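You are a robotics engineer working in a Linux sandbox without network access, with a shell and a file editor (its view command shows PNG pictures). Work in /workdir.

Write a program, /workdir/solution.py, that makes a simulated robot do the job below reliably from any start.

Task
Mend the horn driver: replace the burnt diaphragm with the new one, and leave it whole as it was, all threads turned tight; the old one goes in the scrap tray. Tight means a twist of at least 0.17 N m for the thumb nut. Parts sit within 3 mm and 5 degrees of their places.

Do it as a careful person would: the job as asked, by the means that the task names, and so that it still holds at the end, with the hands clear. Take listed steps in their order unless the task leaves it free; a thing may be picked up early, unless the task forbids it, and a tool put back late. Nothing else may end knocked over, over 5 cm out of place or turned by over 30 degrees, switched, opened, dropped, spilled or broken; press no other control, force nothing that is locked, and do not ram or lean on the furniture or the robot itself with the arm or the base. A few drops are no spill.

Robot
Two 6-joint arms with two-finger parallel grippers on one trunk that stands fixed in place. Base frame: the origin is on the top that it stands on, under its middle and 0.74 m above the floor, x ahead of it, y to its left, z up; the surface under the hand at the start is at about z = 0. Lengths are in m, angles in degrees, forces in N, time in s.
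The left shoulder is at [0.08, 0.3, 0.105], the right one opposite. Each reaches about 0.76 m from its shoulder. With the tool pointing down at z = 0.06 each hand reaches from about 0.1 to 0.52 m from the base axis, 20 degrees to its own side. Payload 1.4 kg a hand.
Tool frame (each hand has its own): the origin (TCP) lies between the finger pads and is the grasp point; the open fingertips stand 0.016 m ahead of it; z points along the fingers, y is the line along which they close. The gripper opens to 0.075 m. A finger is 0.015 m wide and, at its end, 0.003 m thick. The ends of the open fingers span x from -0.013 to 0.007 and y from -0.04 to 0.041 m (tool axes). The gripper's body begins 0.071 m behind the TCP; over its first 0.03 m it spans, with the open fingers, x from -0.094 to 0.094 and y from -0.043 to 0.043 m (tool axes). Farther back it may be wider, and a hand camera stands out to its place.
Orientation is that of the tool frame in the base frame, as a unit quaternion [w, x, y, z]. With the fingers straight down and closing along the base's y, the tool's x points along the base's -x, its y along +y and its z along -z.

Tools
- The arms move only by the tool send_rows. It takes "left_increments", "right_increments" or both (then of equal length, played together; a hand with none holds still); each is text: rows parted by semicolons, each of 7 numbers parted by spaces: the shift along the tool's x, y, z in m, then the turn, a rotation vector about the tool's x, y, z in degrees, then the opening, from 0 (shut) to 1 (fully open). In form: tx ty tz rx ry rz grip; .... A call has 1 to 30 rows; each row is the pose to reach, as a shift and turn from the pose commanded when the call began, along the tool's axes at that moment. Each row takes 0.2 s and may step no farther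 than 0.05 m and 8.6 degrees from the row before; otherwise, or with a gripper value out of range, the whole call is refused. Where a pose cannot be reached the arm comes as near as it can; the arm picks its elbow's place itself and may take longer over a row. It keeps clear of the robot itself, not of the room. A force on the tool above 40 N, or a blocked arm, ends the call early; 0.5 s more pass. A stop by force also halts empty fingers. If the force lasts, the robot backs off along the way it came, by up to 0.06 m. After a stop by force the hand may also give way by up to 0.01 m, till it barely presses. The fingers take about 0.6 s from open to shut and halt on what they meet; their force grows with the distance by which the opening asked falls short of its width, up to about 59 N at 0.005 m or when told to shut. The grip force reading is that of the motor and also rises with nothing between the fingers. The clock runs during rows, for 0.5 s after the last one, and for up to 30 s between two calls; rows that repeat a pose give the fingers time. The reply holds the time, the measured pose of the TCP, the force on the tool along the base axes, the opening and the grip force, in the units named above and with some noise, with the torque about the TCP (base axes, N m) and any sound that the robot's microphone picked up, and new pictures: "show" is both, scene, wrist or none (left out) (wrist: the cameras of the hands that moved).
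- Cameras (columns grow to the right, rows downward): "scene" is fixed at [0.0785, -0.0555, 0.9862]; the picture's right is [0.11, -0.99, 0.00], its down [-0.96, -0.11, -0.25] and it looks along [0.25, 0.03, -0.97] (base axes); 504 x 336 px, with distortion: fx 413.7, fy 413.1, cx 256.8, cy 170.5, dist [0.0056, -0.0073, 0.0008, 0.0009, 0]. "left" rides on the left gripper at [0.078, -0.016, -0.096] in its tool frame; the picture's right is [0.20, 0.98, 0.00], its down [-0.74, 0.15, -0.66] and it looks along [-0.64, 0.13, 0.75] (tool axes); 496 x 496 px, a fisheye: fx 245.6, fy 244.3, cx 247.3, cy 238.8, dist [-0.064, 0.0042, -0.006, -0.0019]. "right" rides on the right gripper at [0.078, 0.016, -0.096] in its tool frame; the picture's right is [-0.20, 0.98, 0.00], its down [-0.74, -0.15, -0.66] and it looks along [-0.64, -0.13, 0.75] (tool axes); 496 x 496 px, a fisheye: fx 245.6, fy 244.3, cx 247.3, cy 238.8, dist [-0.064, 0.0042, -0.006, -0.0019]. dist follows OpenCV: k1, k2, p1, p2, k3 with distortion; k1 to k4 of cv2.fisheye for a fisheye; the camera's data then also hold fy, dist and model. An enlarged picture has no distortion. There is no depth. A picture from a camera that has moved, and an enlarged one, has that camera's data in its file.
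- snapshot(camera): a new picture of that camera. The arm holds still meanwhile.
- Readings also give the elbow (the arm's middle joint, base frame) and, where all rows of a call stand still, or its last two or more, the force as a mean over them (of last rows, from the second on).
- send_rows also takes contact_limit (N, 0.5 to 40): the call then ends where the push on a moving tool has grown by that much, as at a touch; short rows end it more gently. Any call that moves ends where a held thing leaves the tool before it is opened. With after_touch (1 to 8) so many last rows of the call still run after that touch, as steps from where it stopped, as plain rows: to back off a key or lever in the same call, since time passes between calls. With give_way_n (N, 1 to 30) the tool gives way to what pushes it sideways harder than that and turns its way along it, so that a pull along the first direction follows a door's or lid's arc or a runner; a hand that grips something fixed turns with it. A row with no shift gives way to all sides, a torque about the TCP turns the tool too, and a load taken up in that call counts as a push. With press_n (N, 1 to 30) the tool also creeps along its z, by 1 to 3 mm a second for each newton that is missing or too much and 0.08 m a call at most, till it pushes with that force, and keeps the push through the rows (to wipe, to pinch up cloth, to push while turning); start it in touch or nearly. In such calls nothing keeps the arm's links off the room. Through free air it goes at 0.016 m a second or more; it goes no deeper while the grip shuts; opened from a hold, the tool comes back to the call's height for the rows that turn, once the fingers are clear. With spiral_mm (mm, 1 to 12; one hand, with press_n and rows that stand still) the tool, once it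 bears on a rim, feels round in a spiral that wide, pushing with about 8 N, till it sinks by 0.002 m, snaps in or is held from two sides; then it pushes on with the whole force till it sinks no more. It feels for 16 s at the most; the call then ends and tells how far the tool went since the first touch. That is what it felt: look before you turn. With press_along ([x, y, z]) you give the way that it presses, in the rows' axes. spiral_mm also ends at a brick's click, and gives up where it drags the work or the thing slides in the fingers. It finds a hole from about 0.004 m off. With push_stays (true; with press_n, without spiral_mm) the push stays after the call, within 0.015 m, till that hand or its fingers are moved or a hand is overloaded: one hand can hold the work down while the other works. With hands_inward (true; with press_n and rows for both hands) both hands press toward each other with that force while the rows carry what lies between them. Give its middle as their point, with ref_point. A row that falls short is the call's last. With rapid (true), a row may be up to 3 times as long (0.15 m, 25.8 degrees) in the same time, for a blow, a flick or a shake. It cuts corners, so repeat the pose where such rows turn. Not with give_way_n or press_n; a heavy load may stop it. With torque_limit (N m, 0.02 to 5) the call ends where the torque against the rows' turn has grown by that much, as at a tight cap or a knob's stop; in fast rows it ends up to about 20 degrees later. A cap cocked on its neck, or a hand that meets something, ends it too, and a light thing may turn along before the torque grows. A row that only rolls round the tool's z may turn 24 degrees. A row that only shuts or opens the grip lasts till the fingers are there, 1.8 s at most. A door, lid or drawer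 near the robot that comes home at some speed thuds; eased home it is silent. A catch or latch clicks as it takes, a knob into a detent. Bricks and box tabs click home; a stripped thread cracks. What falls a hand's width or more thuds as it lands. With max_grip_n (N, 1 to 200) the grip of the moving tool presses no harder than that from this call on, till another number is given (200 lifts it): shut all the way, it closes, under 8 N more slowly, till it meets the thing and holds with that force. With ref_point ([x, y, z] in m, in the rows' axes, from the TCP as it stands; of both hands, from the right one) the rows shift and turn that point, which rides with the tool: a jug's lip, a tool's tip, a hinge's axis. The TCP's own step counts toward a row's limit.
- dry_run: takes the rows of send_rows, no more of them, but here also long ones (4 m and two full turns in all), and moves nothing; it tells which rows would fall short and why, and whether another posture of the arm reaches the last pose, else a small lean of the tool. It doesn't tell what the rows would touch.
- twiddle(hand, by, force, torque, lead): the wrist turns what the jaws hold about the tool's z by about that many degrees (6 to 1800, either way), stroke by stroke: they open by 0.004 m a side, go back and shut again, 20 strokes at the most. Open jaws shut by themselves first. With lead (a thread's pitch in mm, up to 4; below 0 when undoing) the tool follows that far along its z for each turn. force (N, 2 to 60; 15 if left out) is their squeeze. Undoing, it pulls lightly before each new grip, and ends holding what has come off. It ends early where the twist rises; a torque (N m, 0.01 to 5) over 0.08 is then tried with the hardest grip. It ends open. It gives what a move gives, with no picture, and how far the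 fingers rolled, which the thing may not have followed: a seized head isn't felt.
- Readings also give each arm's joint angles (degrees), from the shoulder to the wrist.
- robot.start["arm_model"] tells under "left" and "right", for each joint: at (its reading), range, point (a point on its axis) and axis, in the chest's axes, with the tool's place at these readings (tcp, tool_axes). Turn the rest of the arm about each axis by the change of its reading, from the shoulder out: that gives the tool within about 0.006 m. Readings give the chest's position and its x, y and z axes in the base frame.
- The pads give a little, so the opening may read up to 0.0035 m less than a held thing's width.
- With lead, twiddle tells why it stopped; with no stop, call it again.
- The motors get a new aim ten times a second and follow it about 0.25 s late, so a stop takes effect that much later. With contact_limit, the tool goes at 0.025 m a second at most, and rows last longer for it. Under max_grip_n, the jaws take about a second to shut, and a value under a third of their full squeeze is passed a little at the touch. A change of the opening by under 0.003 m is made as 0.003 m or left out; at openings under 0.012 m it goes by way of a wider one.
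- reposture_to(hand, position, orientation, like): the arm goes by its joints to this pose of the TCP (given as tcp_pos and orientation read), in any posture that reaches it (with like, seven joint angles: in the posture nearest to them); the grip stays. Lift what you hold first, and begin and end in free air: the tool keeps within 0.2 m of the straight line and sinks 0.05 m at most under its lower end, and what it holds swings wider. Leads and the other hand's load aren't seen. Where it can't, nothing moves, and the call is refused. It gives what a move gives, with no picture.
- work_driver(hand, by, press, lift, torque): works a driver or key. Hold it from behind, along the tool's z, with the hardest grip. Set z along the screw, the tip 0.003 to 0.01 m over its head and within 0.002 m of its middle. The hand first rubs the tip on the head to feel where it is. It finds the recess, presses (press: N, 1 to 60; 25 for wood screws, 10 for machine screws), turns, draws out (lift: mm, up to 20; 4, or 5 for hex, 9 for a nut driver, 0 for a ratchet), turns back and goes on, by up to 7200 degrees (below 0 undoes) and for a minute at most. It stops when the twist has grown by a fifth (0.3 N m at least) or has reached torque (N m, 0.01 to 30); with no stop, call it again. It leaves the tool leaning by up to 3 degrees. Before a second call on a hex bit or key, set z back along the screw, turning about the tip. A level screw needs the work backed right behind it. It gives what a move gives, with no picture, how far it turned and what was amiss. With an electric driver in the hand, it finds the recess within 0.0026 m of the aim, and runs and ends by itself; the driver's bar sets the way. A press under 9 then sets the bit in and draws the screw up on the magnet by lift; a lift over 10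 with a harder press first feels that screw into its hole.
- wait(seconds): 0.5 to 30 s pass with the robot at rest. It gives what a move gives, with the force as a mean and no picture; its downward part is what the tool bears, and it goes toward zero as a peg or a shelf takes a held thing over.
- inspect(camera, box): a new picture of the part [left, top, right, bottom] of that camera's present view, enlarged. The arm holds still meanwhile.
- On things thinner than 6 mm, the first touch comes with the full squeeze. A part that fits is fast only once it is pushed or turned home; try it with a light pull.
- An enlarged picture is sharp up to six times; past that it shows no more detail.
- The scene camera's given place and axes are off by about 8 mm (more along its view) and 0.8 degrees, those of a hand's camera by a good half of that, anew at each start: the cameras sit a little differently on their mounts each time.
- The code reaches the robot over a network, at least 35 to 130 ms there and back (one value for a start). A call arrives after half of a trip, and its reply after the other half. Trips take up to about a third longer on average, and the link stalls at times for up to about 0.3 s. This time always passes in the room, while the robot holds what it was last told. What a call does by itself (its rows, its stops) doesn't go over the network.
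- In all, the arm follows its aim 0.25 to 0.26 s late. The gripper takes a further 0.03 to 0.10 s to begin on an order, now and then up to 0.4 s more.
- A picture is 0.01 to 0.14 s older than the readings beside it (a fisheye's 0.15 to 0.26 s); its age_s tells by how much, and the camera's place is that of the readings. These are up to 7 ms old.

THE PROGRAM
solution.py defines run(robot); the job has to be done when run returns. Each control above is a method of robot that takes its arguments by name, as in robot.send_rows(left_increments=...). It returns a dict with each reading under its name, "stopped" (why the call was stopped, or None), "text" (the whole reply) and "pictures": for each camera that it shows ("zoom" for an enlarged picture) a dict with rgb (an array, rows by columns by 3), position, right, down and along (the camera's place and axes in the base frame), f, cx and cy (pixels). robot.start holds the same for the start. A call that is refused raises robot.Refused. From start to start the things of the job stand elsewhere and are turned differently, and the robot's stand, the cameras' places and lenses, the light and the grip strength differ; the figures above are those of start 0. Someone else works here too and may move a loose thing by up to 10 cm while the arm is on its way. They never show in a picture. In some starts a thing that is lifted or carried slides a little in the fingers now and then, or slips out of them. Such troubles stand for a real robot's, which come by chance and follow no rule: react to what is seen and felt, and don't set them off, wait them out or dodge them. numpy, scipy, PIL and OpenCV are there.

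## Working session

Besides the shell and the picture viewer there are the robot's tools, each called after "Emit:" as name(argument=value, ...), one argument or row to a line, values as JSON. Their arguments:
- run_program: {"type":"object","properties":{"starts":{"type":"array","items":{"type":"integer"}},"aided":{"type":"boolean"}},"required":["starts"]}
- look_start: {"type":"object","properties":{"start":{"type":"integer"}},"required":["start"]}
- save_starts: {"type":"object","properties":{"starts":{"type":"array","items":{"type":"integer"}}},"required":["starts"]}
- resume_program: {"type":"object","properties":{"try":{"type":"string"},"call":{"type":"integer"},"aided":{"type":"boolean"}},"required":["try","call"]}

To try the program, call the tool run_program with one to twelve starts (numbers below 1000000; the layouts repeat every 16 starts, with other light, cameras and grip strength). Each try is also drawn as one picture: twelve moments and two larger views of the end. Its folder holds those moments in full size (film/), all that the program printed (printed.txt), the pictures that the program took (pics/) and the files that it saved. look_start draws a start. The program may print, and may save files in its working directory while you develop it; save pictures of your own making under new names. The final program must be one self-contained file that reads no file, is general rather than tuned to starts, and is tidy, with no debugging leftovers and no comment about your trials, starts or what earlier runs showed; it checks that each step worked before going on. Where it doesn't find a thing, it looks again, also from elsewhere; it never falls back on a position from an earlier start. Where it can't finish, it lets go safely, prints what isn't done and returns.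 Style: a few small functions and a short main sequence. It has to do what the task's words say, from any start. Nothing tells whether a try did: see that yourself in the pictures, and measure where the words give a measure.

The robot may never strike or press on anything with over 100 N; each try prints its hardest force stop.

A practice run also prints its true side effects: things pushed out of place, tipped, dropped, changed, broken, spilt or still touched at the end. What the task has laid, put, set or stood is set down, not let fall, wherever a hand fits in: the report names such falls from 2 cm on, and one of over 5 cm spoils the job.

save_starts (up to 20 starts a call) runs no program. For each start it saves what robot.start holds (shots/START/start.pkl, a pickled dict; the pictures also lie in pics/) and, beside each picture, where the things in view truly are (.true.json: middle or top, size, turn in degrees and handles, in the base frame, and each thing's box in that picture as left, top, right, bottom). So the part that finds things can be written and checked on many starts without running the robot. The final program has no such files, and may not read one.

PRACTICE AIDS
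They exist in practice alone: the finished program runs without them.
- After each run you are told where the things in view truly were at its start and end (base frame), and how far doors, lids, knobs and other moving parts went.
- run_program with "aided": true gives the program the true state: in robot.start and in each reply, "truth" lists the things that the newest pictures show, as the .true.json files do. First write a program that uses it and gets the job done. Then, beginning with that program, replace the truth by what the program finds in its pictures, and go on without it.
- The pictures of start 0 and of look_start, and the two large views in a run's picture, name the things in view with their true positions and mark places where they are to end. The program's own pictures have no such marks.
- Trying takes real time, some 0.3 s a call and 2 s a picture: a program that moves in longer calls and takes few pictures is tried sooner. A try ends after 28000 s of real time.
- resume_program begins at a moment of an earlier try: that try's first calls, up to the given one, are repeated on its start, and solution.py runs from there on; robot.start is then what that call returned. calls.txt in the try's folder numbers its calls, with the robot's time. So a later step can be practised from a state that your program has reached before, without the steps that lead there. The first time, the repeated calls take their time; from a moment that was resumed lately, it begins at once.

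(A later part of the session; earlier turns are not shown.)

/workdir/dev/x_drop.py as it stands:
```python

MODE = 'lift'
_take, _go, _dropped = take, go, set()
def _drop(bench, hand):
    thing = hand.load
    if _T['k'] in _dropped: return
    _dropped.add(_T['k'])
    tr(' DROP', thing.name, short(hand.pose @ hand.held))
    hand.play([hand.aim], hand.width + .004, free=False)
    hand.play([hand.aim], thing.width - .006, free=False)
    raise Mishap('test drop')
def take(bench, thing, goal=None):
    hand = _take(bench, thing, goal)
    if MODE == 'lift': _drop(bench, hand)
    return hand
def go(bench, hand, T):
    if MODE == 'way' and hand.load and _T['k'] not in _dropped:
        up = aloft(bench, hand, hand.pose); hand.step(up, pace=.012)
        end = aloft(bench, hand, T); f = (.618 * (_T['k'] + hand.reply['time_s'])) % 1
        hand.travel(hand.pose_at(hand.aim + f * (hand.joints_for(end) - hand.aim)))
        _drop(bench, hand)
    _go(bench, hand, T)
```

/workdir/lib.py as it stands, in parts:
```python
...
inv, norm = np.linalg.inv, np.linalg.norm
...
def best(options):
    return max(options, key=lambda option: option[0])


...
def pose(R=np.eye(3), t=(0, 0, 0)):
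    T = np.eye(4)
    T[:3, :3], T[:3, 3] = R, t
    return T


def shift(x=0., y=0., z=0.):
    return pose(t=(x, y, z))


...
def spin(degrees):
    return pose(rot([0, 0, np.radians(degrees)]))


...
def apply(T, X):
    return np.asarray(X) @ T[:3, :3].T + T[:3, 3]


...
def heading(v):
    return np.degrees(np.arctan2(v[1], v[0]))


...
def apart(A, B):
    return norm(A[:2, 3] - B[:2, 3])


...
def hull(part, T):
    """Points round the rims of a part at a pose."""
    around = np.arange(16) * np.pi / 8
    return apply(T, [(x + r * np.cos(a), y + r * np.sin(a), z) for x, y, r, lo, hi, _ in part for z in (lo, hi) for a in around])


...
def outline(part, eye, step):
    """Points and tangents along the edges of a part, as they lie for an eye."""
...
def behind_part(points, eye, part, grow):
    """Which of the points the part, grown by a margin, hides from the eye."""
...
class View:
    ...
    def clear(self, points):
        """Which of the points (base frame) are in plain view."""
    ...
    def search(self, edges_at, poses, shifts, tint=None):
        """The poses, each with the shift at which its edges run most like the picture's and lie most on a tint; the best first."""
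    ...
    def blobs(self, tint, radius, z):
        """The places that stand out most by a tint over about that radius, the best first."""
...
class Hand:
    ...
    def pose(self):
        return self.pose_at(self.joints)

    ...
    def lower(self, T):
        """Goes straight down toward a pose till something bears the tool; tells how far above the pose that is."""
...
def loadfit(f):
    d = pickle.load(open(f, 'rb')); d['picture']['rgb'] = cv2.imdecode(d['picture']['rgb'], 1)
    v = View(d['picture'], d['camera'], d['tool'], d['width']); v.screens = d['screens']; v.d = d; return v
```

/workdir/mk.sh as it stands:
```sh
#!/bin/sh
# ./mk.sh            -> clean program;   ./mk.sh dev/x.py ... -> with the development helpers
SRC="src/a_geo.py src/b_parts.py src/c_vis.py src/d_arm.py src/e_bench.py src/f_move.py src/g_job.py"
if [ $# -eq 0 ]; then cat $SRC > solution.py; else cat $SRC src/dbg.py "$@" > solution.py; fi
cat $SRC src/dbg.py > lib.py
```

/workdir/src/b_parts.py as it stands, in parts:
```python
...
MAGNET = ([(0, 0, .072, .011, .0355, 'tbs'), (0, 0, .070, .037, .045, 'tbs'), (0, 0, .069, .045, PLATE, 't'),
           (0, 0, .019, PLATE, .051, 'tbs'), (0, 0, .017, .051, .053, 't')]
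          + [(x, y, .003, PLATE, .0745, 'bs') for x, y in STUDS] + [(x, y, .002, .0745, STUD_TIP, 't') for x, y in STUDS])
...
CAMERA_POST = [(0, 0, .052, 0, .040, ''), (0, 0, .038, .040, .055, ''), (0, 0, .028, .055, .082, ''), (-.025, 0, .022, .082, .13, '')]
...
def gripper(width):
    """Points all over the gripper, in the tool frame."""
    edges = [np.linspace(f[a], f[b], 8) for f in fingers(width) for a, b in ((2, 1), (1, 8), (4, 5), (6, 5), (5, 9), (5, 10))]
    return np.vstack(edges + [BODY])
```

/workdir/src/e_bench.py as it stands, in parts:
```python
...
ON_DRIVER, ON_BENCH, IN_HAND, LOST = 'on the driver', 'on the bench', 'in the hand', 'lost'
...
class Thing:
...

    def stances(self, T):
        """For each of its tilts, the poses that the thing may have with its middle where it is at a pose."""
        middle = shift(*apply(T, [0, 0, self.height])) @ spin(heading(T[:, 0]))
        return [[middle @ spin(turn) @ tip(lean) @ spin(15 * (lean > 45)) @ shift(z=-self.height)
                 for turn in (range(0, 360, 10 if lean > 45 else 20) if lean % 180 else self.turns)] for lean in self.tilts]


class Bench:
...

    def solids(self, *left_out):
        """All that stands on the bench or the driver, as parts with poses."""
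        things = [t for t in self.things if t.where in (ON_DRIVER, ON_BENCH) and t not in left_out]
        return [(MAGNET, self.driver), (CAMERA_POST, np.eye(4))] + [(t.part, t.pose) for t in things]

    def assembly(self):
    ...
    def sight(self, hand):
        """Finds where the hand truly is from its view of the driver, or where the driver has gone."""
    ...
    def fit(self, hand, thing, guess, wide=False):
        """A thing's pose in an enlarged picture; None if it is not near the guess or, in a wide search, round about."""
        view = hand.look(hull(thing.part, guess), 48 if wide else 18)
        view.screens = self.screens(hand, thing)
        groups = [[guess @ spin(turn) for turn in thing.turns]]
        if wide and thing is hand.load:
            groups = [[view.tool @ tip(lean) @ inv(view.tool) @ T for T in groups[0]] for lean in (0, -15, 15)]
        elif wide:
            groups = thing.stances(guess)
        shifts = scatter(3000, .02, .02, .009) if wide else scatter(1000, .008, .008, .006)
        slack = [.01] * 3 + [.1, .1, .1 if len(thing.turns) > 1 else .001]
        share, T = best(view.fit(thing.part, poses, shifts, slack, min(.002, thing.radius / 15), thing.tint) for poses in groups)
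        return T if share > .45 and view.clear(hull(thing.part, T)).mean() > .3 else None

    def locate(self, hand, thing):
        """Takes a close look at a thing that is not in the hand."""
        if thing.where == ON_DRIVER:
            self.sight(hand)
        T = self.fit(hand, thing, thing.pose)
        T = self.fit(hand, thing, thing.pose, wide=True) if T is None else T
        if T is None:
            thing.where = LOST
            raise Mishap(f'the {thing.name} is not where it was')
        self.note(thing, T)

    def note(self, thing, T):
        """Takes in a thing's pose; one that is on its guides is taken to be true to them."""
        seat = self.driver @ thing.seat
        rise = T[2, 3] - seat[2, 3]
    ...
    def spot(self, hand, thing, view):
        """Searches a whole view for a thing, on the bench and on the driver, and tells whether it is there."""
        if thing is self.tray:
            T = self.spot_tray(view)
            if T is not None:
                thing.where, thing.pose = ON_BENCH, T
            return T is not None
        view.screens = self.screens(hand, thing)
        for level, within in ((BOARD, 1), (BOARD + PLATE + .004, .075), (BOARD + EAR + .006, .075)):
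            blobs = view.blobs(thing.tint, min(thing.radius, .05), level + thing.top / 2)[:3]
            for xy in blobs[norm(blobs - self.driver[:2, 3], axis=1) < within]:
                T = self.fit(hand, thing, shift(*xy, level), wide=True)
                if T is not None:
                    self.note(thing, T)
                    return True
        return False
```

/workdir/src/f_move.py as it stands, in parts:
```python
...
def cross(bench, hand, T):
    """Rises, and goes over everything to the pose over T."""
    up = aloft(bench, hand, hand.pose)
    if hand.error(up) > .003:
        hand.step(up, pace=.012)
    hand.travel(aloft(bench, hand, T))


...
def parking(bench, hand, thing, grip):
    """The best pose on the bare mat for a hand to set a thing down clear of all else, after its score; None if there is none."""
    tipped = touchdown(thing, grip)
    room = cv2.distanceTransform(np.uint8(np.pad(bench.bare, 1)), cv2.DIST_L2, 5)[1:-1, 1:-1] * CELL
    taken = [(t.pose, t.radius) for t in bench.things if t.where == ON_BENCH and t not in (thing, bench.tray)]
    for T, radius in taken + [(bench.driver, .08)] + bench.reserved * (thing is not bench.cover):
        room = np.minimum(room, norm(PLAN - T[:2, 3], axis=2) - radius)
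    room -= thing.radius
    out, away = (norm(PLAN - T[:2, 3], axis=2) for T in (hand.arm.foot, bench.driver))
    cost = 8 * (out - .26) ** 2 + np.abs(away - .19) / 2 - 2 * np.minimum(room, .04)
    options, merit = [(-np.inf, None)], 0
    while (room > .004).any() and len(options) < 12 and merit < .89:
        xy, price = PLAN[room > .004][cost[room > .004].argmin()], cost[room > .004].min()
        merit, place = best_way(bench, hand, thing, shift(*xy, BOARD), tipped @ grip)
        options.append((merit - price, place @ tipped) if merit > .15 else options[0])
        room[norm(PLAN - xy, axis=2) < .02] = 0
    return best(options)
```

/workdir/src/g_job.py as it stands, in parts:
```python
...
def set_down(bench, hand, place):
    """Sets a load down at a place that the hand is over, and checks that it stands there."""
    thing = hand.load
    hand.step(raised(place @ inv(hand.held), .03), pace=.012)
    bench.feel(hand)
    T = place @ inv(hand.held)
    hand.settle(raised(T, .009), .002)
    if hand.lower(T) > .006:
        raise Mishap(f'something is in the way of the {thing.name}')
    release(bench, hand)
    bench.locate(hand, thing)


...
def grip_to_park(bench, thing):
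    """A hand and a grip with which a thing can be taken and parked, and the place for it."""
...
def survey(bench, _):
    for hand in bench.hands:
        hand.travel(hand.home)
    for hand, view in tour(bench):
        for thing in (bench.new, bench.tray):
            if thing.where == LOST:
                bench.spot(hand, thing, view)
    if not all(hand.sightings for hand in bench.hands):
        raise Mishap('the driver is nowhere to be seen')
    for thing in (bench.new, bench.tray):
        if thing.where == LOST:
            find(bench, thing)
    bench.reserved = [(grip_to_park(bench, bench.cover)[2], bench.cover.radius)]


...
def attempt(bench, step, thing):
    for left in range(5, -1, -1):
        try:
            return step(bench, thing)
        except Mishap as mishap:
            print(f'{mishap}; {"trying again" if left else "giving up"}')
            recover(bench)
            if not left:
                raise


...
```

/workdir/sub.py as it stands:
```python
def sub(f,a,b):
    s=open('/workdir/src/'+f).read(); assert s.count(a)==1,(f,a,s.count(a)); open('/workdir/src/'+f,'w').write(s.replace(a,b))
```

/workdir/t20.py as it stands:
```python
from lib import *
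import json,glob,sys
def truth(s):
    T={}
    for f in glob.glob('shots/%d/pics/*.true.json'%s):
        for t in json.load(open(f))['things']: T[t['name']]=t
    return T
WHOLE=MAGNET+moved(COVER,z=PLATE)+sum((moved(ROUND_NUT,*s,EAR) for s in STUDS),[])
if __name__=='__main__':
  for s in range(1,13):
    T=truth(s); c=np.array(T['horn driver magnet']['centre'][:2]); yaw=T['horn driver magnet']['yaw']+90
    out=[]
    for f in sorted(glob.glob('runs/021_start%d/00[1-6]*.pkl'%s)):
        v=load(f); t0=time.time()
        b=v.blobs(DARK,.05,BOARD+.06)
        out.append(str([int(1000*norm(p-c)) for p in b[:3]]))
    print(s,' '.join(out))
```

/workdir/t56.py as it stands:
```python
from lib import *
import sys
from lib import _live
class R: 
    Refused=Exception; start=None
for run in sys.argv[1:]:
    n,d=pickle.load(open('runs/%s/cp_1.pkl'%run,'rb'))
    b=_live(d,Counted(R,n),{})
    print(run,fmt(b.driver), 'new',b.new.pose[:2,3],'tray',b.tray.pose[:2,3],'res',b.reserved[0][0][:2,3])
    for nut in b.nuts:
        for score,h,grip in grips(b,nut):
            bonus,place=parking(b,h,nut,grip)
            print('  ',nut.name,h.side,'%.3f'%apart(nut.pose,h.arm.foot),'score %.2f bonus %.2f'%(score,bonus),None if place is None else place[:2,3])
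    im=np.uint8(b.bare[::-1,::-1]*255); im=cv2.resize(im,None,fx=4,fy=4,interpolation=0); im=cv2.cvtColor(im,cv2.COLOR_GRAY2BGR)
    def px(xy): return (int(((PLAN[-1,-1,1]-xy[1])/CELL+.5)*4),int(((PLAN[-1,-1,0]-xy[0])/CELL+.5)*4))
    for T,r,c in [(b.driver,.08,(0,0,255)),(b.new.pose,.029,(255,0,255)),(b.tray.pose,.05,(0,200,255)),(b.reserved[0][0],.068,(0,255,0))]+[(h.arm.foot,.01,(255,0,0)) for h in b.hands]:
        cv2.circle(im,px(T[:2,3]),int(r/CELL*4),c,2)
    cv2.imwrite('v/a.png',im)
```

View /workdir/v/a.png

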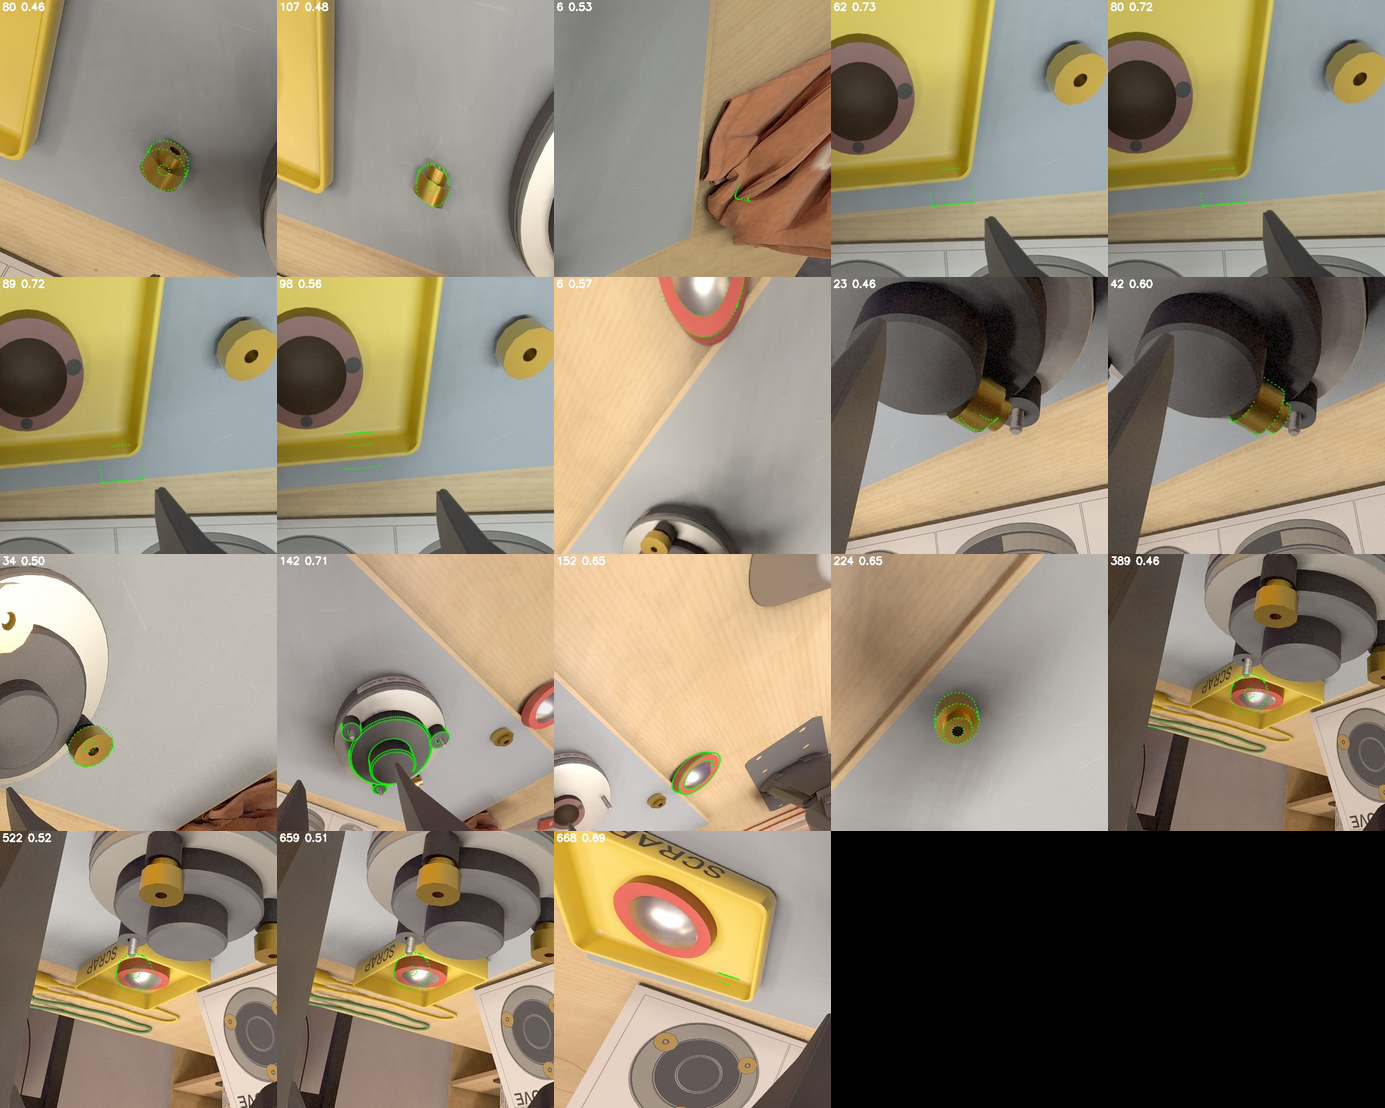

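```bash
cd /workdir && cat > t62.py <<'E'
from lib import *
import glob,re,os
rows=[]
for d in sorted(glob.glob('runs/03[0-7]_*')+glob.glob('runs/02[2-9]_*')):
    if not os.path.exists(d+'/trace.txt'): continue
    for l in open(d+'/trace.txt'):
        m=re.search(r'fit (.*) lost f(\d+) (\S+) (\S+)',l)
        if not m or float(m.group(3))<.45: continue
        v=loadfit('%s/f%03d.pkl'%(d,int(m.group(2)))); T=v.d['T']; part=v.d['part']
        eye=(inv(T)@v.camera)[:3,3]; P,_=outline(part,eye,.002); P=P[~behind_part(P,eye,part,-.0003)]
        rows.append((float(m.group(3))*v.clear(apply(T,P)).mean(),float(m.group(3)),v.clear(apply(T,P)).mean(),v.clear(hull(part,T)).mean(),d[5:],m.group(2),m.group(1),m.group(4)=='None',T[2,3]))
rows.sort()
for r in rows:
    if .25<r[0]<.72: print('%.2f %.2f %.2f %.2f %s %s %s %s %.3f'%r)
print(len(rows), sum(r[0]>=.72 for r in rows))
E
python3 t62.py
```

```text
0.26 0.96 0.27 0.10 031_start5 6 new diaphragm True 0.009
0.26 0.98 0.27 0.10 030_start5 6 new diaphragm False 0.009
0.27 0.71 0.38 0.16 037_start22 384 thumb nut 3 True 0.076
0.27 0.69 0.40 0.35 037_start22 668 thumb nut 3 False 0.008
0.28 0.95 0.30 0.15 037_start22 650 thumb nut 3 True 0.076
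0.29 0.93 0.31 0.14 037_start22 614 thumb nut 3 True 0.075
0.29 1.00 0.29 0.11 037_start22 610 thumb nut 3 True 0.074
0.30 1.00 0.30 0.19 037_start22 497 thumb nut 3 True 0.077
0.31 0.98 0.31 0.11 037_start16 131 thumb nut 1 True 0.009
0.31 0.97 0.32 0.18 037_start16 70 burnt diaphragm True 0.014
0.31 0.97 0.32 0.12 037_start22 461 thumb nut 3 True 0.074
0.31 0.56 0.56 0.47 030_start5 98 thumb nut 1 False 0.011
0.31 0.97 0.32 0.17 030_start0 45 new diaphragm False 0.009
0.33 0.93 0.35 0.14 037_start22 324 thumb nut 3 True 0.075
0.34 0.88 0.38 0.15 037_start22 364 thumb nut 3 True 0.076
0.34 0.93 0.36 0.15 037_start22 263 thumb nut 3 True 0.075
0.34 0.89 0.38 0.14 037_start22 542 thumb nut 3 True 0.076
0.34 0.93 0.37 0.15 037_start22 596 thumb nut 3 True 0.085
0.34 1.00 0.34 0.30 030_start2 6 new diaphragm False 0.018
0.35 0.91 0.38 0.15 037_start22 409 thumb nut 3 True 0.076
0.35 0.90 0.39 0.14 037_start22 328 thumb nut 3 True 0.075
0.36 0.90 0.40 0.15 037_start22 267 thumb nut 3 True 0.075
0.36 0.87 0.42 0.40 031_start15 5 new diaphragm False 0.012
0.37 0.60 0.62 0.69 037_start16 42 thumb nut 2 False 0.086
0.42 0.91 0.46 0.33 034_start15 4 new diaphragm False 0.013
0.46 0.73 0.62 0.40 030_start5 62 thumb nut 1 False 0.023
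0.46 0.72 0.63 0.39 030_start5 80 thumb nut 1 False 0.023
0.46 0.72 0.63 0.39 030_start5 89 thumb nut 1 False 0.022
0.46 0.46 1.00 1.00 023_start0 80 thumb nut 3 False 0.011
0.46 0.46 1.00 1.00 037_start22 389 thumb nut 3 False 0.095
0.47 0.92 0.52 0.25 037_start22 287 thumb nut 3 True 0.071
0.48 0.48 1.00 1.00 023_start0 107 thumb nut 3 False 0.000
0.49 0.81 0.60 0.44 037_start16 150 thumb nut 1 False 0.027
0.49 0.51 0.96 0.99 037_start22 659 thumb nut 3 False 0.091
0.49 0.93 0.53 0.26 037_start22 477 thumb nut 3 True 0.073
0.50 0.50 1.00 0.60 037_start19 34 thumb nut 1 False 0.092
0.50 0.52 0.96 0.99 037_start22 522 thumb nut 3 False 0.092
0.50 0.82 0.61 0.43 037_start16 201 thumb nut 1 False 0.027
0.52 0.89 0.58 0.67 037_start16 8 new diaphragm False 0.014
0.53 0.95 0.55 0.42 031_start10 6 new diaphragm False 0.014
0.55 0.71 0.78 0.56 037_start22 142 back cover False 0.058
0.57 0.96 0.59 0.51 022_start10 5 new diaphragm False 0.012
0.58 0.87 0.67 0.49 037_start22 134 thumb nut 3 False 0.017
0.59 0.87 0.67 0.38 031_start12 10 new diaphragm False 0.009
0.60 0.94 0.64 0.70 037_start16 173 thumb nut 1 False 0.008
0.60 0.80 0.75 0.54 030_start5 71 thumb nut 1 False 0.026
0.61 0.80 0.76 0.57 037_start16 61 back cover False 0.058
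0.62 0.84 0.74 0.69 037_start22 204 thumb nut 1 False 0.022
0.63 0.88 0.71 0.75 037_start16 118 thumb nut 1 False 0.008
0.64 0.65 0.99 0.79 037_start22 152 burnt diaphragm False 0.014
0.65 0.65 1.00 1.00 037_start22 224 thumb nut 2 False 0.031
0.66 0.97 0.68 0.74 037_start16 76 burnt diaphragm False 0.057
0.69 0.97 0.71 0.76 037_start22 173 new diaphragm False 0.057
0.70 0.75 0.93 0.96 031_start6 58 back cover False 0.009
0.70 0.95 0.74 0.77 022_start0 6 new diaphragm False 0.011
124 34
```

```bash
cd /workdir && cat > ed2.py <<'E'
from sub import sub
sub('e_bench.py', '''        share, T = best(view.fit(thing.part, poses, shifts, slack, min(.002, thing.radius / 15), thing.tint) for poses in groups)
        return T if share > .45 and view.clear(hull(thing.part, T)).mean() > .3 else None

    def locate(self, hand, thing):
        """Takes a close look at a thing that is not in the hand."""
        if thing.where == ON_DRIVER:
            self.sight(hand)
''', '''        share, T = best(view.fit(thing.part, poses, shifts, slack, min(.002, thing.radius / 15), thing.tint) for poses in groups)
        seen = view.clear(hull(thing.part, T)).mean()
        if wide and thing is not hand.load:
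            return T if share > .55 and share * seen > .33 and not self.is_twin(view, thing, thing.middle(T)) else None
        return T if share > .45 and seen > .3 else None

    def is_twin(self, view, thing, point):
        """Whether what a view shows at a point is another thing that looks the same."""
        eye = view.camera[:3, 3]
        return any(norm(np.cross(t.middle(t.pose) - eye, point - eye)) / norm(point - eye) < thing.radius + .004
                   for t in self.standing(thing) if t.part is thing.part)

    def locate(self, hand, thing):
        """Takes a close look at a thing that is not in the hand."""
        if apart(thing.pose, self.driver) < .075:
            self.sight(hand)
''')
sub('e_bench.py', '''    def stances(self, T):
        """For each of its tilts, the poses that the thing may have with its middle where it is at a pose."""
        middle = shift(*apply(T, [0, 0, self.height])) @ spin(heading(T[:, 0]))
''', '''    def middle(self, T):
        return apply(T, [0, 0, self.height])

    def stances(self, T):
        """For each of its tilts, the poses that the thing may have with its middle where it is at a pose."""
        middle = shift(*self.middle(T)) @ spin(heading(T[:, 0]))
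''')
sub('e_bench.py', '''    def solids(self, *left_out):
        """All that stands on the bench or the driver, as parts with poses."""
        things = [t for t in self.things if t.where in (ON_DRIVER, ON_BENCH) and t not in left_out]
        return [(MAGNET, self.driver), (CAMERA_POST, np.eye(4))] + [(t.part, t.pose) for t in things]
''', '''    def standing(self, *left_out):
        return [t for t in self.things if t.where in (ON_DRIVER, ON_BENCH) and t not in left_out]

    def solids(self, *left_out):
        """All that stands on the bench or the driver, as parts with poses."""
        return [(MAGNET, self.driver), (CAMERA_POST, np.eye(4))] + [(t.part, t.pose) for t in self.standing(*left_out)]
''')
sub('e_bench.py', '''            blobs = view.blobs(thing.tint, min(thing.radius, .05), level + thing.top / 2)[:3]
            for xy in blobs[norm(blobs - self.driver[:2, 3], axis=1) < within]:
                T = self.fit(hand, thing, shift(*xy, level), wide=True)
                if T is not None:
''', '''            guesses = [shift(*xy, level) for xy in view.blobs(thing.tint, min(thing.radius, .05), level + thing.height)]
            for guess in [T for T in guesses if not self.is_twin(view, thing, thing.middle(T))][:4]:
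                T = self.fit(hand, thing, guess, wide=True) if apart(guess, self.driver) < within else None
                if T is not None:
''')
sub('b_parts.py', "np.linspace(f[a], f[b], 8)", "np.linspace(f[a], f[b], 16)")
sub('f_move.py', '''    taken = [(t.pose, t.radius) for t in bench.things if t.where == ON_BENCH and t not in (thing, bench.tray)]
    for T, radius in taken + [(bench.driver, .08)] + bench.reserved * (thing is not bench.cover):
''', '''    taken = [(t.pose, t.radius) for t in bench.standing(thing, bench.tray)] + [(bench.driver, .08)]
    for T, radius in taken + [(T, radius) for T, radius, owner in bench.reserved if owner is not thing]:
''')
sub('g_job.py', '''    if hand.lower(T) > .006:
        raise''', '''    if hand.lower(T) > .006:
        bench.reserved.append((place, thing.radius, None))
        raise''')
sub('g_job.py', "bench.reserved = [(grip_to_park(bench, bench.cover)[2], bench.cover.radius)]", "bench.reserved = [(grip_to_park(bench, bench.cover)[2], bench.cover.radius, bench.cover)]")
sub('g_job.py', "for left in range(5, -1, -1):", "for left in range(7, -1, -1):")
E
python3 ed2.py; ./mk.sh dev/trace.py; grep -n "reserved" t21.py t31.py t56.py | head; cat t21.py | head -50
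```

```text
t21.py:24:    b.reserved=[(grip_to_park(b,b.cover)[2],b.cover.radius)]
t56.py:9:    print(run,fmt(b.driver), 'new',b.new.pose[:2,3],'tray',b.tray.pose[:2,3],'res',b.reserved[0][0][:2,3])
t56.py:16:    for T,r,c in [(b.driver,.08,(0,0,255)),(b.new.pose,.029,(255,0,255)),(b.tray.pose,.05,(0,200,255)),(b.reserved[0][0],.068,(0,255,0))]+[(h.arm.foot,.01,(255,0,0)) for h in b.hands]:
from t20 import *
def world(s):
    class R: start=pickle.load(open('shots/%d/start.pkl'%s,'rb'))
    b=Bench(R); T=truth(s); m=T['horn driver magnet']
    b.put_driver(shift(*m['centre'][:2],BOARD)@spin(m['yaw']+90))
    n=T['new diaphragm']; tl=n['tilt']
    b.new.where=ON_BENCH; b.new.pose=shift(*n['centre'])@tip(tl,180)@shift(z=-.0105)
    t=T['scrap tray']; b.tray.where=ON_BENCH; b.tray.pose=shift(*t['centre'][:2],BOARD)@spin(t['yaw'])
    mid=np.array([.32 if t['centre'][0]>.36 else .27,-.02])
    b.bare=(np.abs(PLAN-mid)<[.144,.30]).all(2)&~(np.abs(PLAN-t['centre'][:2])<[.055,.065]).all(2)
    return b
def desc(h,T):
    return '%s r%.2f turn%+4.0f lean%3.0f m%2.0f'%(h.side[0],apart(T,h.arm.foot),wrap(heading(-T[:3,0])-h.arm.bearing(T)),180-tilt(T),h.margin(T))
def dip(b,h,t,g,A,B):
    h.load,h.held,h.opening=t,inv(g),t.width; w=t.where; t.where=IN_HAND
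    P,Q=aloft(b,h,A@g),aloft(b,h,B@g); q0,q1=h.joints_for(P),h.joints_for(Q)
    bulk=np.vstack([gripper(t.width),hull(t.part,inv(g))])
    d=min(min(distance(apply(h.pose_at(q),bulk),*s) for s in b.solids()) for q in np.linspace(q0,q1,15))
    h.load=None;t.where=w
    return 'aloft m%.0f/%.0f gap%.0f'%(h.margin(P),h.margin(Q),d*1000)
if __name__=='__main__':
  for s in map(int,sys.argv[1:]):
    b=world(s); t0=time.time()
    b.reserved=[(grip_to_park(b,b.cover)[2],b.cover.radius)]
    print('start',s,b.driver[:2,3])
    for t in (*b.nuts,b.cover):
        h,g,P=grip_to_park(b,t); ex=''
        if t in b.nuts: w=Wrench(b,h,t,g); ex='%d..%d'%(w.low,w.high)
        print('  ',t.name[-5:],desc(h,t.pose@g),ex,'->',P[:2,3],desc(h,P@g),dip(b,h,t,g,t.pose,P))
        t.where,t.pose=ON_BENCH,P
    for t,goal in ((b.old,raised(b.tray.pose,TRAY_FLOOR)),(b.new,b.driver@b.new.seat),(b.cover,b.driver@b.cover.seat))+tuple((n,b.driver@n.seat) for n in b.nuts):
        G=grips(b,t,goal)
        if not G: print('  ',t.name,'NO DIRECT GRIP'); h,g,P=grip_to_park(b,t); print('     via',desc(h,t.pose@g),P[:2,3]); t.pose=P; G=grips(b,t,goal)
        h,g=best(G)[1:]; m,P=best_way(b,h,t,goal,g) if t is not b.cover else (ease(b,h,t,goal,g),goal)
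        if t in (b.old,b.new,b.cover) or m<.9: print('  ',t.name[:5],desc(h,t.pose@g),'e%.2f'%ease(b,h,t,t.pose,g),'->',desc(h,P@g),'e%.2f'%m,dip(b,h,t,g,t.pose,P))
        t.where,t.pose=(ON_BENCH if t is b.old else ON_DRIVER),goal
    print('   %.1fs'%(time.time()-t0))
```

```bash
cd /workdir && sed -i 's/b.cover.radius)\]/b.cover.radius,b.cover)]/' t21.py && ./mk.sh dev/trace.py && python3 t21.py 0 3 7 2>&1 | tail -32; ./mk.sh dev/trace.py dev/x_drop.py
```

```text
start 0 [0.3 0. ]
   nut 1 r r0.43 turn  +0 lean  8 m12 -85..85 -> [ 0.23 -0.15] r r0.23 turn  +0 lean  8 m41 aloft m2/18 gap19
   nut 2 l r0.32 turn  +0 lean  0 m15 -90..90 -> [0.18 0.05] l r0.27 turn -25 lean  0 m32 aloft m7/10 gap21
   nut 3 r r0.33 turn  +0 lean  0 m14 -90..90 -> [ 0.18 -0.1 ] r r0.24 turn  +0 lean  0 m33 aloft m6/11 gap21
   cover l r0.38 turn  +0 lean  4 m14  -> [0.27 0.18] l r0.24 turn  +0 lean  4 m34 aloft m4/13 gap12
   burnt r r0.39 turn  +0 lean  0 m11 e1.00 -> r r0.28 turn  +0 lean  0 m32 e1.00 aloft m6/13 gap16
   new d l r0.19 turn  +0 lean  0 m34 e1.00 -> l r0.38 turn  +0 lean  0 m12 e1.00 aloft m13/2 gap17
   back  l r0.24 turn +25 lean 16 m43 e1.00 -> l r0.38 turn +25 lean 16 m30 e1.00 aloft m22/20 gap12
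   4.3s
start 3 [ 0.33 -0.06]
   nut 1 r r0.39 turn  +0 lean  4 m12 -90..90 -> [ 0.18 -0.04] r r0.29 turn  +0 lean  4 m36 aloft m4/14 gap14
   nut 2 l r0.39 turn  +0 lean  4 m12 -90..90 -> [0.24 0.11] l r0.26 turn  +0 lean  4 m37 aloft m3/14 gap21
   nut 3 r r0.30 turn  +0 lean  0 m16 -90..90 -> [ 0.15 -0.08] r r0.24 turn  +0 lean  0 m33 aloft m9/11 gap21
   cover r r0.36 turn  +0 lean  4 m17  -> [ 0.21 -0.16] r r0.20 turn  +0 lean  4 m33 aloft m7/12 gap12
   burnt r r0.36 turn  +0 lean  0 m15 e1.00 -> r r0.28 turn  +0 lean  0 m32 e1.00 aloft m6/13 gap15
   new d l r0.16 turn +24 lean 24 m30 e1.00 -> l r0.44 turn  +0 lean  8 m14 e1.00 aloft m13/8 gap23
   back  r r0.20 turn -50 lean 12 m35 e1.00 -> r r0.36 turn -50 lean 12 m23 e1.00 aloft m14/14 gap12
   5.1s
start 7 [ 0.34 -0.03]
   nut 1 r r0.43 turn  +0 lean 12 m18 -80..80 -> [ 0.22 -0.08] r r0.27 turn  +0 lean 12 m45 aloft m9/22 gap16
   nut 2 l r0.38 turn  +0 lean  4 m14 -90..90 -> [0.27 0.14] l r0.26 turn  +0 lean  4 m37 aloft m6/14 gap21
   nut 3 r r0.34 turn  -0 lean  0 m13 -90..90 -> [ 0.2  -0.11] r r0.24 turn  +0 lean  0 m33 aloft m5/11 gap21
   cover r r0.39 turn  +0 lean  8 m19  -> [ 0.25 -0.19] r r0.22 turn  +0 lean  8 m37 aloft m9/16 gap12
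   burnt r r0.39 turn  +0 lean  0 m10 e1.00 -> r r0.32 turn  +0 lean  0 m28 e1.00 aloft m4/10 gap18
   new d r r0.36 turn-103 lean 24 m14 e1.00 -> r r0.39 turn  +0 lean  0 m10 e1.00 aloft m14/4 gap15
   back  r r0.22 turn -25 lean 16 m41 e1.00 -> r r0.39 turn -25 lean 16 m29 e1.00 aloft m21/19 gap12
   5.6s
```

Emit:
run_program(
  starts=[19,22,18],
)

```text
start 19: the program ran to its end; ended at 709 s after 522 calls; force stops 0; side effects: none; picture: runs/038_start19/film.png
truly, at the start (base frame, m): horn driver magnet middle [0.325, -0.057, 0.05], turned -110.0 degrees; new diaphragm middle [0.107, 0.147, 0.019], turned -135.0 degrees; back cover middle [0.334, -0.061, 0.078], turned -110.0 degrees; thumb nut middle [0.379, -0.078, 0.086], turned -110.0 degrees; thumb nut middle [0.315, 0.0, 0.086], turned -110.0 degrees; thumb nut middle [0.28, -0.094, 0.086], turned -110.0 degrees; scrap top [0.33, -0.245, 0.016], turned -90.0 degrees; orange band t-shirt middle [0.394, 0.395, 0.04], its own corners (two of the hem, then the upper outer ends) [[0.396, 0.325, 0.001], [0.362, 0.404, 0.002], [0.491, 0.406, 0.001], [0.324, 0.337, 0.001]], the middle of its top edge [0.451, 0.468, 0.009], 16% lying open; scrap tray middle [0.33, -0.245, 0.025], turned -90.0 degrees; yellow patch lead middle [0.391, -0.395, 0.003]; yellow patch plug middle [0.257, -0.381, 0.007], turned -101.0 degrees; green patch lead middle [0.391, -0.46, 0.003]; yellow patch plug middle [0.257, -0.409, 0.007], turned -167.0 degrees; green patch plug middle [0.257, -0.446, 0.007], turned -127.0 degrees; green patch plug middle [0.257, -0.474, 0.007], turned -100.0 degrees; horn driver leaflet middle [0.608, -0.048, 0.133], turned -107.0 degrees
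truly, at the end (base frame, m): horn driver magnet middle [0.325, -0.058, 0.05], turned -110.0 degrees; new diaphragm middle [0.107, 0.147, 0.019], turned -135.0 degrees; back cover middle [0.208, -0.149, 0.032], turned -106.0 degrees; thumb nut middle [0.355, -0.167, 0.024], turned 123.0 degrees; thumb nut middle [0.345, 0.053, 0.023], turned 11.0 degrees; thumb nut middle [0.28, -0.182, 0.027], turned -41.0 degrees; burnt diaphragm middle [0.336, -0.266, 0.027], turned -148.0 degrees; scrap top [0.328, -0.261, 0.016], turned -95.0 degrees; scrap tray middle [0.328, -0.261, 0.025], turned -95.0 degrees; yellow patch plug middle [0.257, -0.381, 0.007], turned -101.0 degrees; yellow patch plug middle [0.257, -0.409, 0.007], turned -167.0 degrees; orange band t-shirt middle [0.394, 0.395, 0.04], its own corners (two of the hem, then the upper outer ends) [[0.396, 0.325, 0.001], [0.362, 0.404, 0.002], [0.491, 0.406, 0.001], [0.324, 0.337, 0.001]], the middle of its top edge [0.451, 0.468, 0.009], 16% lying open; green patch plug middle [0.257, -0.446, 0.007], turned -127.0 degrees; yellow patch lead middle [0.391, -0.395, 0.003]; green patch plug middle [0.257, -0.474, 0.007], turned -100.0 degrees; green patch lead middle [0.391, -0.46, 0.003]
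test drop; trying again
test drop; trying again
test drop; trying again
test drop; trying again
test drop; trying again
the right hand does not get where it should; trying again
the right hand does not get where it should; trying again
the right hand does not get where it should; trying again
the right hand does not get where it should; trying again
the right hand does not get where it should; trying again
the right hand does not get where it should; trying again
the right hand does not get where it should; trying again
the right hand does not get where it should; giving up
Not done: put on the new diaphragm; put on the back cover; tighten the thumb nut 1; tighten the thumb nut 2; tighten the thumb nut 3; see that the burnt diaphragm is still in the tray

start 22: the program ran to its end; ended at 1646 s after 1082 calls; force stops 2, the hardest at 50 N; side effects: none; picture: runs/038_start22/film.png
truly, at the start (base frame, m): horn driver magnet middle [0.282, -0.036, 0.05], turned -66.0 degrees; new diaphragm middle [0.145, 0.136, 0.017], turned 12.0 degrees; back cover middle [0.291, -0.032, 0.078], turned -66.0 degrees; thumb nut middle [0.335, -0.013, 0.086], turned -66.0 degrees; thumb nut middle [0.236, -0.001, 0.086], turned -66.0 degrees; thumb nut middle [0.276, -0.094, 0.086], turned -66.0 degrees; scrap top [0.38, -0.245, 0.016], turned -90.0 degrees; scrap tray middle [0.38, -0.245, 0.025], turned -90.0 degrees; orange band t-shirt middle [0.444, 0.395, 0.04], its own corners (two of the hem, then the upper outer ends) [[0.446, 0.325, 0.001], [0.412, 0.404, 0.002], [0.541, 0.406, 0.001], [0.374, 0.337, 0.001]], the middle of its top edge [0.501, 0.468, 0.009], 16% lying open; yellow patch lead middle [0.441, -0.395, 0.003]; yellow patch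 plug middle [0.307, -0.381, 0.007], turned -101.0 degrees; yellow patch plug middle [0.307, -0.409, 0.007], turned -167.0 degrees; green patch plug middle [0.307, -0.446, 0.007], turned -127.0 degrees; green patch lead middle [0.441, -0.46, 0.003]; green patch plug middle [0.307, -0.474, 0.007], turned -100.0 degrees; horn driver leaflet middle [0.603, -0.088, 0.133], turned -96.0 degrees
truly, at the end (base frame, m): horn driver magnet middle [0.283, -0.029, 0.05], turned -67.0 degrees; back cover middle [0.291, -0.025, 0.078], turned -67.0 degrees; thumb nut middle [0.336, -0.006, 0.086], turned 45.0 degrees; thumb nut middle [0.236, 0.005, 0.086], turned 121.0 degrees; thumb nut middle [0.211, -0.108, 0.024], turned -117.0 degrees; burnt diaphragm middle [0.385, -0.248, 0.027], turned -107.0 degrees; scrap top [0.38, -0.242, 0.016], turned -90.0 degrees; yellow patch plug middle [0.307, -0.381, 0.007], turned -101.0 degrees; scrap tray middle [0.38, -0.242, 0.025], turned -90.0 degrees; yellow patch plug middle [0.307, -0.409, 0.007], turned -167.0 degrees; green patch plug middle [0.307, -0.446, 0.007], turned -127.0 degrees; orange band t-shirt middle [0.444, 0.395, 0.04], its own corners (two of the hem, then the upper outer ends) [[0.446, 0.325, 0.001], [0.412, 0.404, 0.002], [0.541, 0.406, 0.001], [0.374, 0.337, 0.001]], the middle of its top edge [0.501, 0.468, 0.009], 16% lying open; green patch plug middle [0.307, -0.474, 0.007], turned -100.0 degrees; yellow patch lead middle [0.441, -0.395, 0.003]; blue patch lead middle [0.1, -0.465, 0.003]; green patch lead middle [0.441, -0.46, 0.003]
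test drop; trying again
test drop; trying again
test drop; trying again
test drop; trying again
test drop; trying again
test drop; trying again
test drop; trying again
test drop; trying again
the left hand does not get where it should; trying again
test drop; trying again
test drop; trying again
the right hand does not get where it should; trying again
the right hand does not get where it should; trying again
the right hand does not get where it should; trying again
the right hand does not get where it should; trying again
the right hand does not get where it should; trying again
the right hand does not get where it should; trying again
the right hand does not get where it should; giving up
Not done: tighten the thumb nut 3; see that the burnt diaphragm is still in the tray

start 18: the program ran to its end; ended at 1566 s after 1024 calls; force stops 0; side effects: none; picture: runs/038_start18/film.png
truly, at the start (base frame, m): horn driver magnet middle [0.255, -0.061, 0.05], turned -107.0 degrees; new diaphragm middle [0.155, 0.125, 0.023], turned -41.0 degrees; back cover middle [0.263, -0.064, 0.078], turned -107.0 degrees; thumb nut middle [0.31, -0.079, 0.086], turned -107.0 degrees; thumb nut middle [0.242, -0.005, 0.086], turned -107.0 degrees; thumb nut middle [0.212, -0.101, 0.086], turned -107.0 degrees; scrap top [0.335, -0.254, 0.016], turned -91.0 degrees; orange band t-shirt middle [0.394, 0.395, 0.04], its own corners (two of the hem, then the upper outer ends) [[0.396, 0.325, 0.001], [0.362, 0.404, 0.002], [0.491, 0.406, 0.001], [0.324, 0.337, 0.001]], the middle of its top edge [0.451, 0.467, 0.009], 16% lying open; scrap tray middle [0.335, -0.254, 0.025], turned -91.0 degrees; yellow patch lead middle [0.391, -0.395, 0.003]; yellow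 patch plug middle [0.257, -0.381, 0.007], turned -101.0 degrees; green patch lead middle [0.391, -0.46, 0.003]; yellow patch plug middle [0.257, -0.409, 0.007], turned -167.0 degrees; green patch plug middle [0.257, -0.446, 0.007], turned -127.0 degrees; green patch plug middle [0.257, -0.474, 0.007], turned -100.0 degrees; driver board middle [0.277, -0.019, 0.006], turned -91.0 degrees
truly, at the end (base frame, m): horn driver magnet middle [0.254, -0.061, 0.05], turned -108.0 degrees; back cover middle [0.262, -0.064, 0.078], turned -108.0 degrees; thumb nut middle [0.309, -0.079, 0.086], turned 77.0 degrees; thumb nut middle [0.241, -0.005, 0.086], turned 112.0 degrees; thumb nut middle [0.152, -0.226, 0.022], turned -78.0 degrees; burnt diaphragm middle [0.338, -0.253, 0.027], turned -141.0 degrees; scrap top [0.338, -0.251, 0.016], turned -90.0 degrees; scrap tray middle [0.338, -0.251, 0.025], turned -90.0 degrees; yellow patch plug middle [0.257, -0.381, 0.007], turned -101.0 degrees; yellow patch plug middle [0.257, -0.409, 0.007], turned -167.0 degrees; orange band t-shirt middle [0.394, 0.395, 0.04], its own corners (two of the hem, then the upper outer ends) [[0.396, 0.325, 0.001], [0.362, 0.404, 0.002], [0.491, 0.406, 0.001], [0.324, 0.337, 0.001]], the middle of its top edge [0.451, 0.467, 0.009], 16% lying open; green patch plug middle [0.257, -0.446, 0.007], turned -127.0 degrees; yellow patch lead middle [0.391, -0.395, 0.003]; green patch plug middle [0.257, -0.474, 0.007], turned -100.0 degrees; green patch lead middle [0.391, -0.46, 0.003]; red patch lead middle [0.05, 0.445, 0.003]
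test drop; trying again
test drop; trying again
test drop; trying again
test drop; trying again
test drop; trying again
test drop; trying again
test drop; trying again
test drop; trying again
the thumb nut 1 is not where it was; trying again
test drop; trying again
the thumb nut 2 is not where it was; trying again
the left hand does not get where it should; trying again
the right hand does not get where it should; trying again
the right hand does not get where it should; trying again
the right hand does not get where it should; trying again
the right hand does not get where it should; trying again
the right hand does not get where it should; trying again
the right hand does not get where it should; trying again
the right hand does not get where it should; trying again
the right hand does not get where it should; giving up
Not done: tighten the thumb nut 3; see that the burnt diaphragm is still in the tray
```

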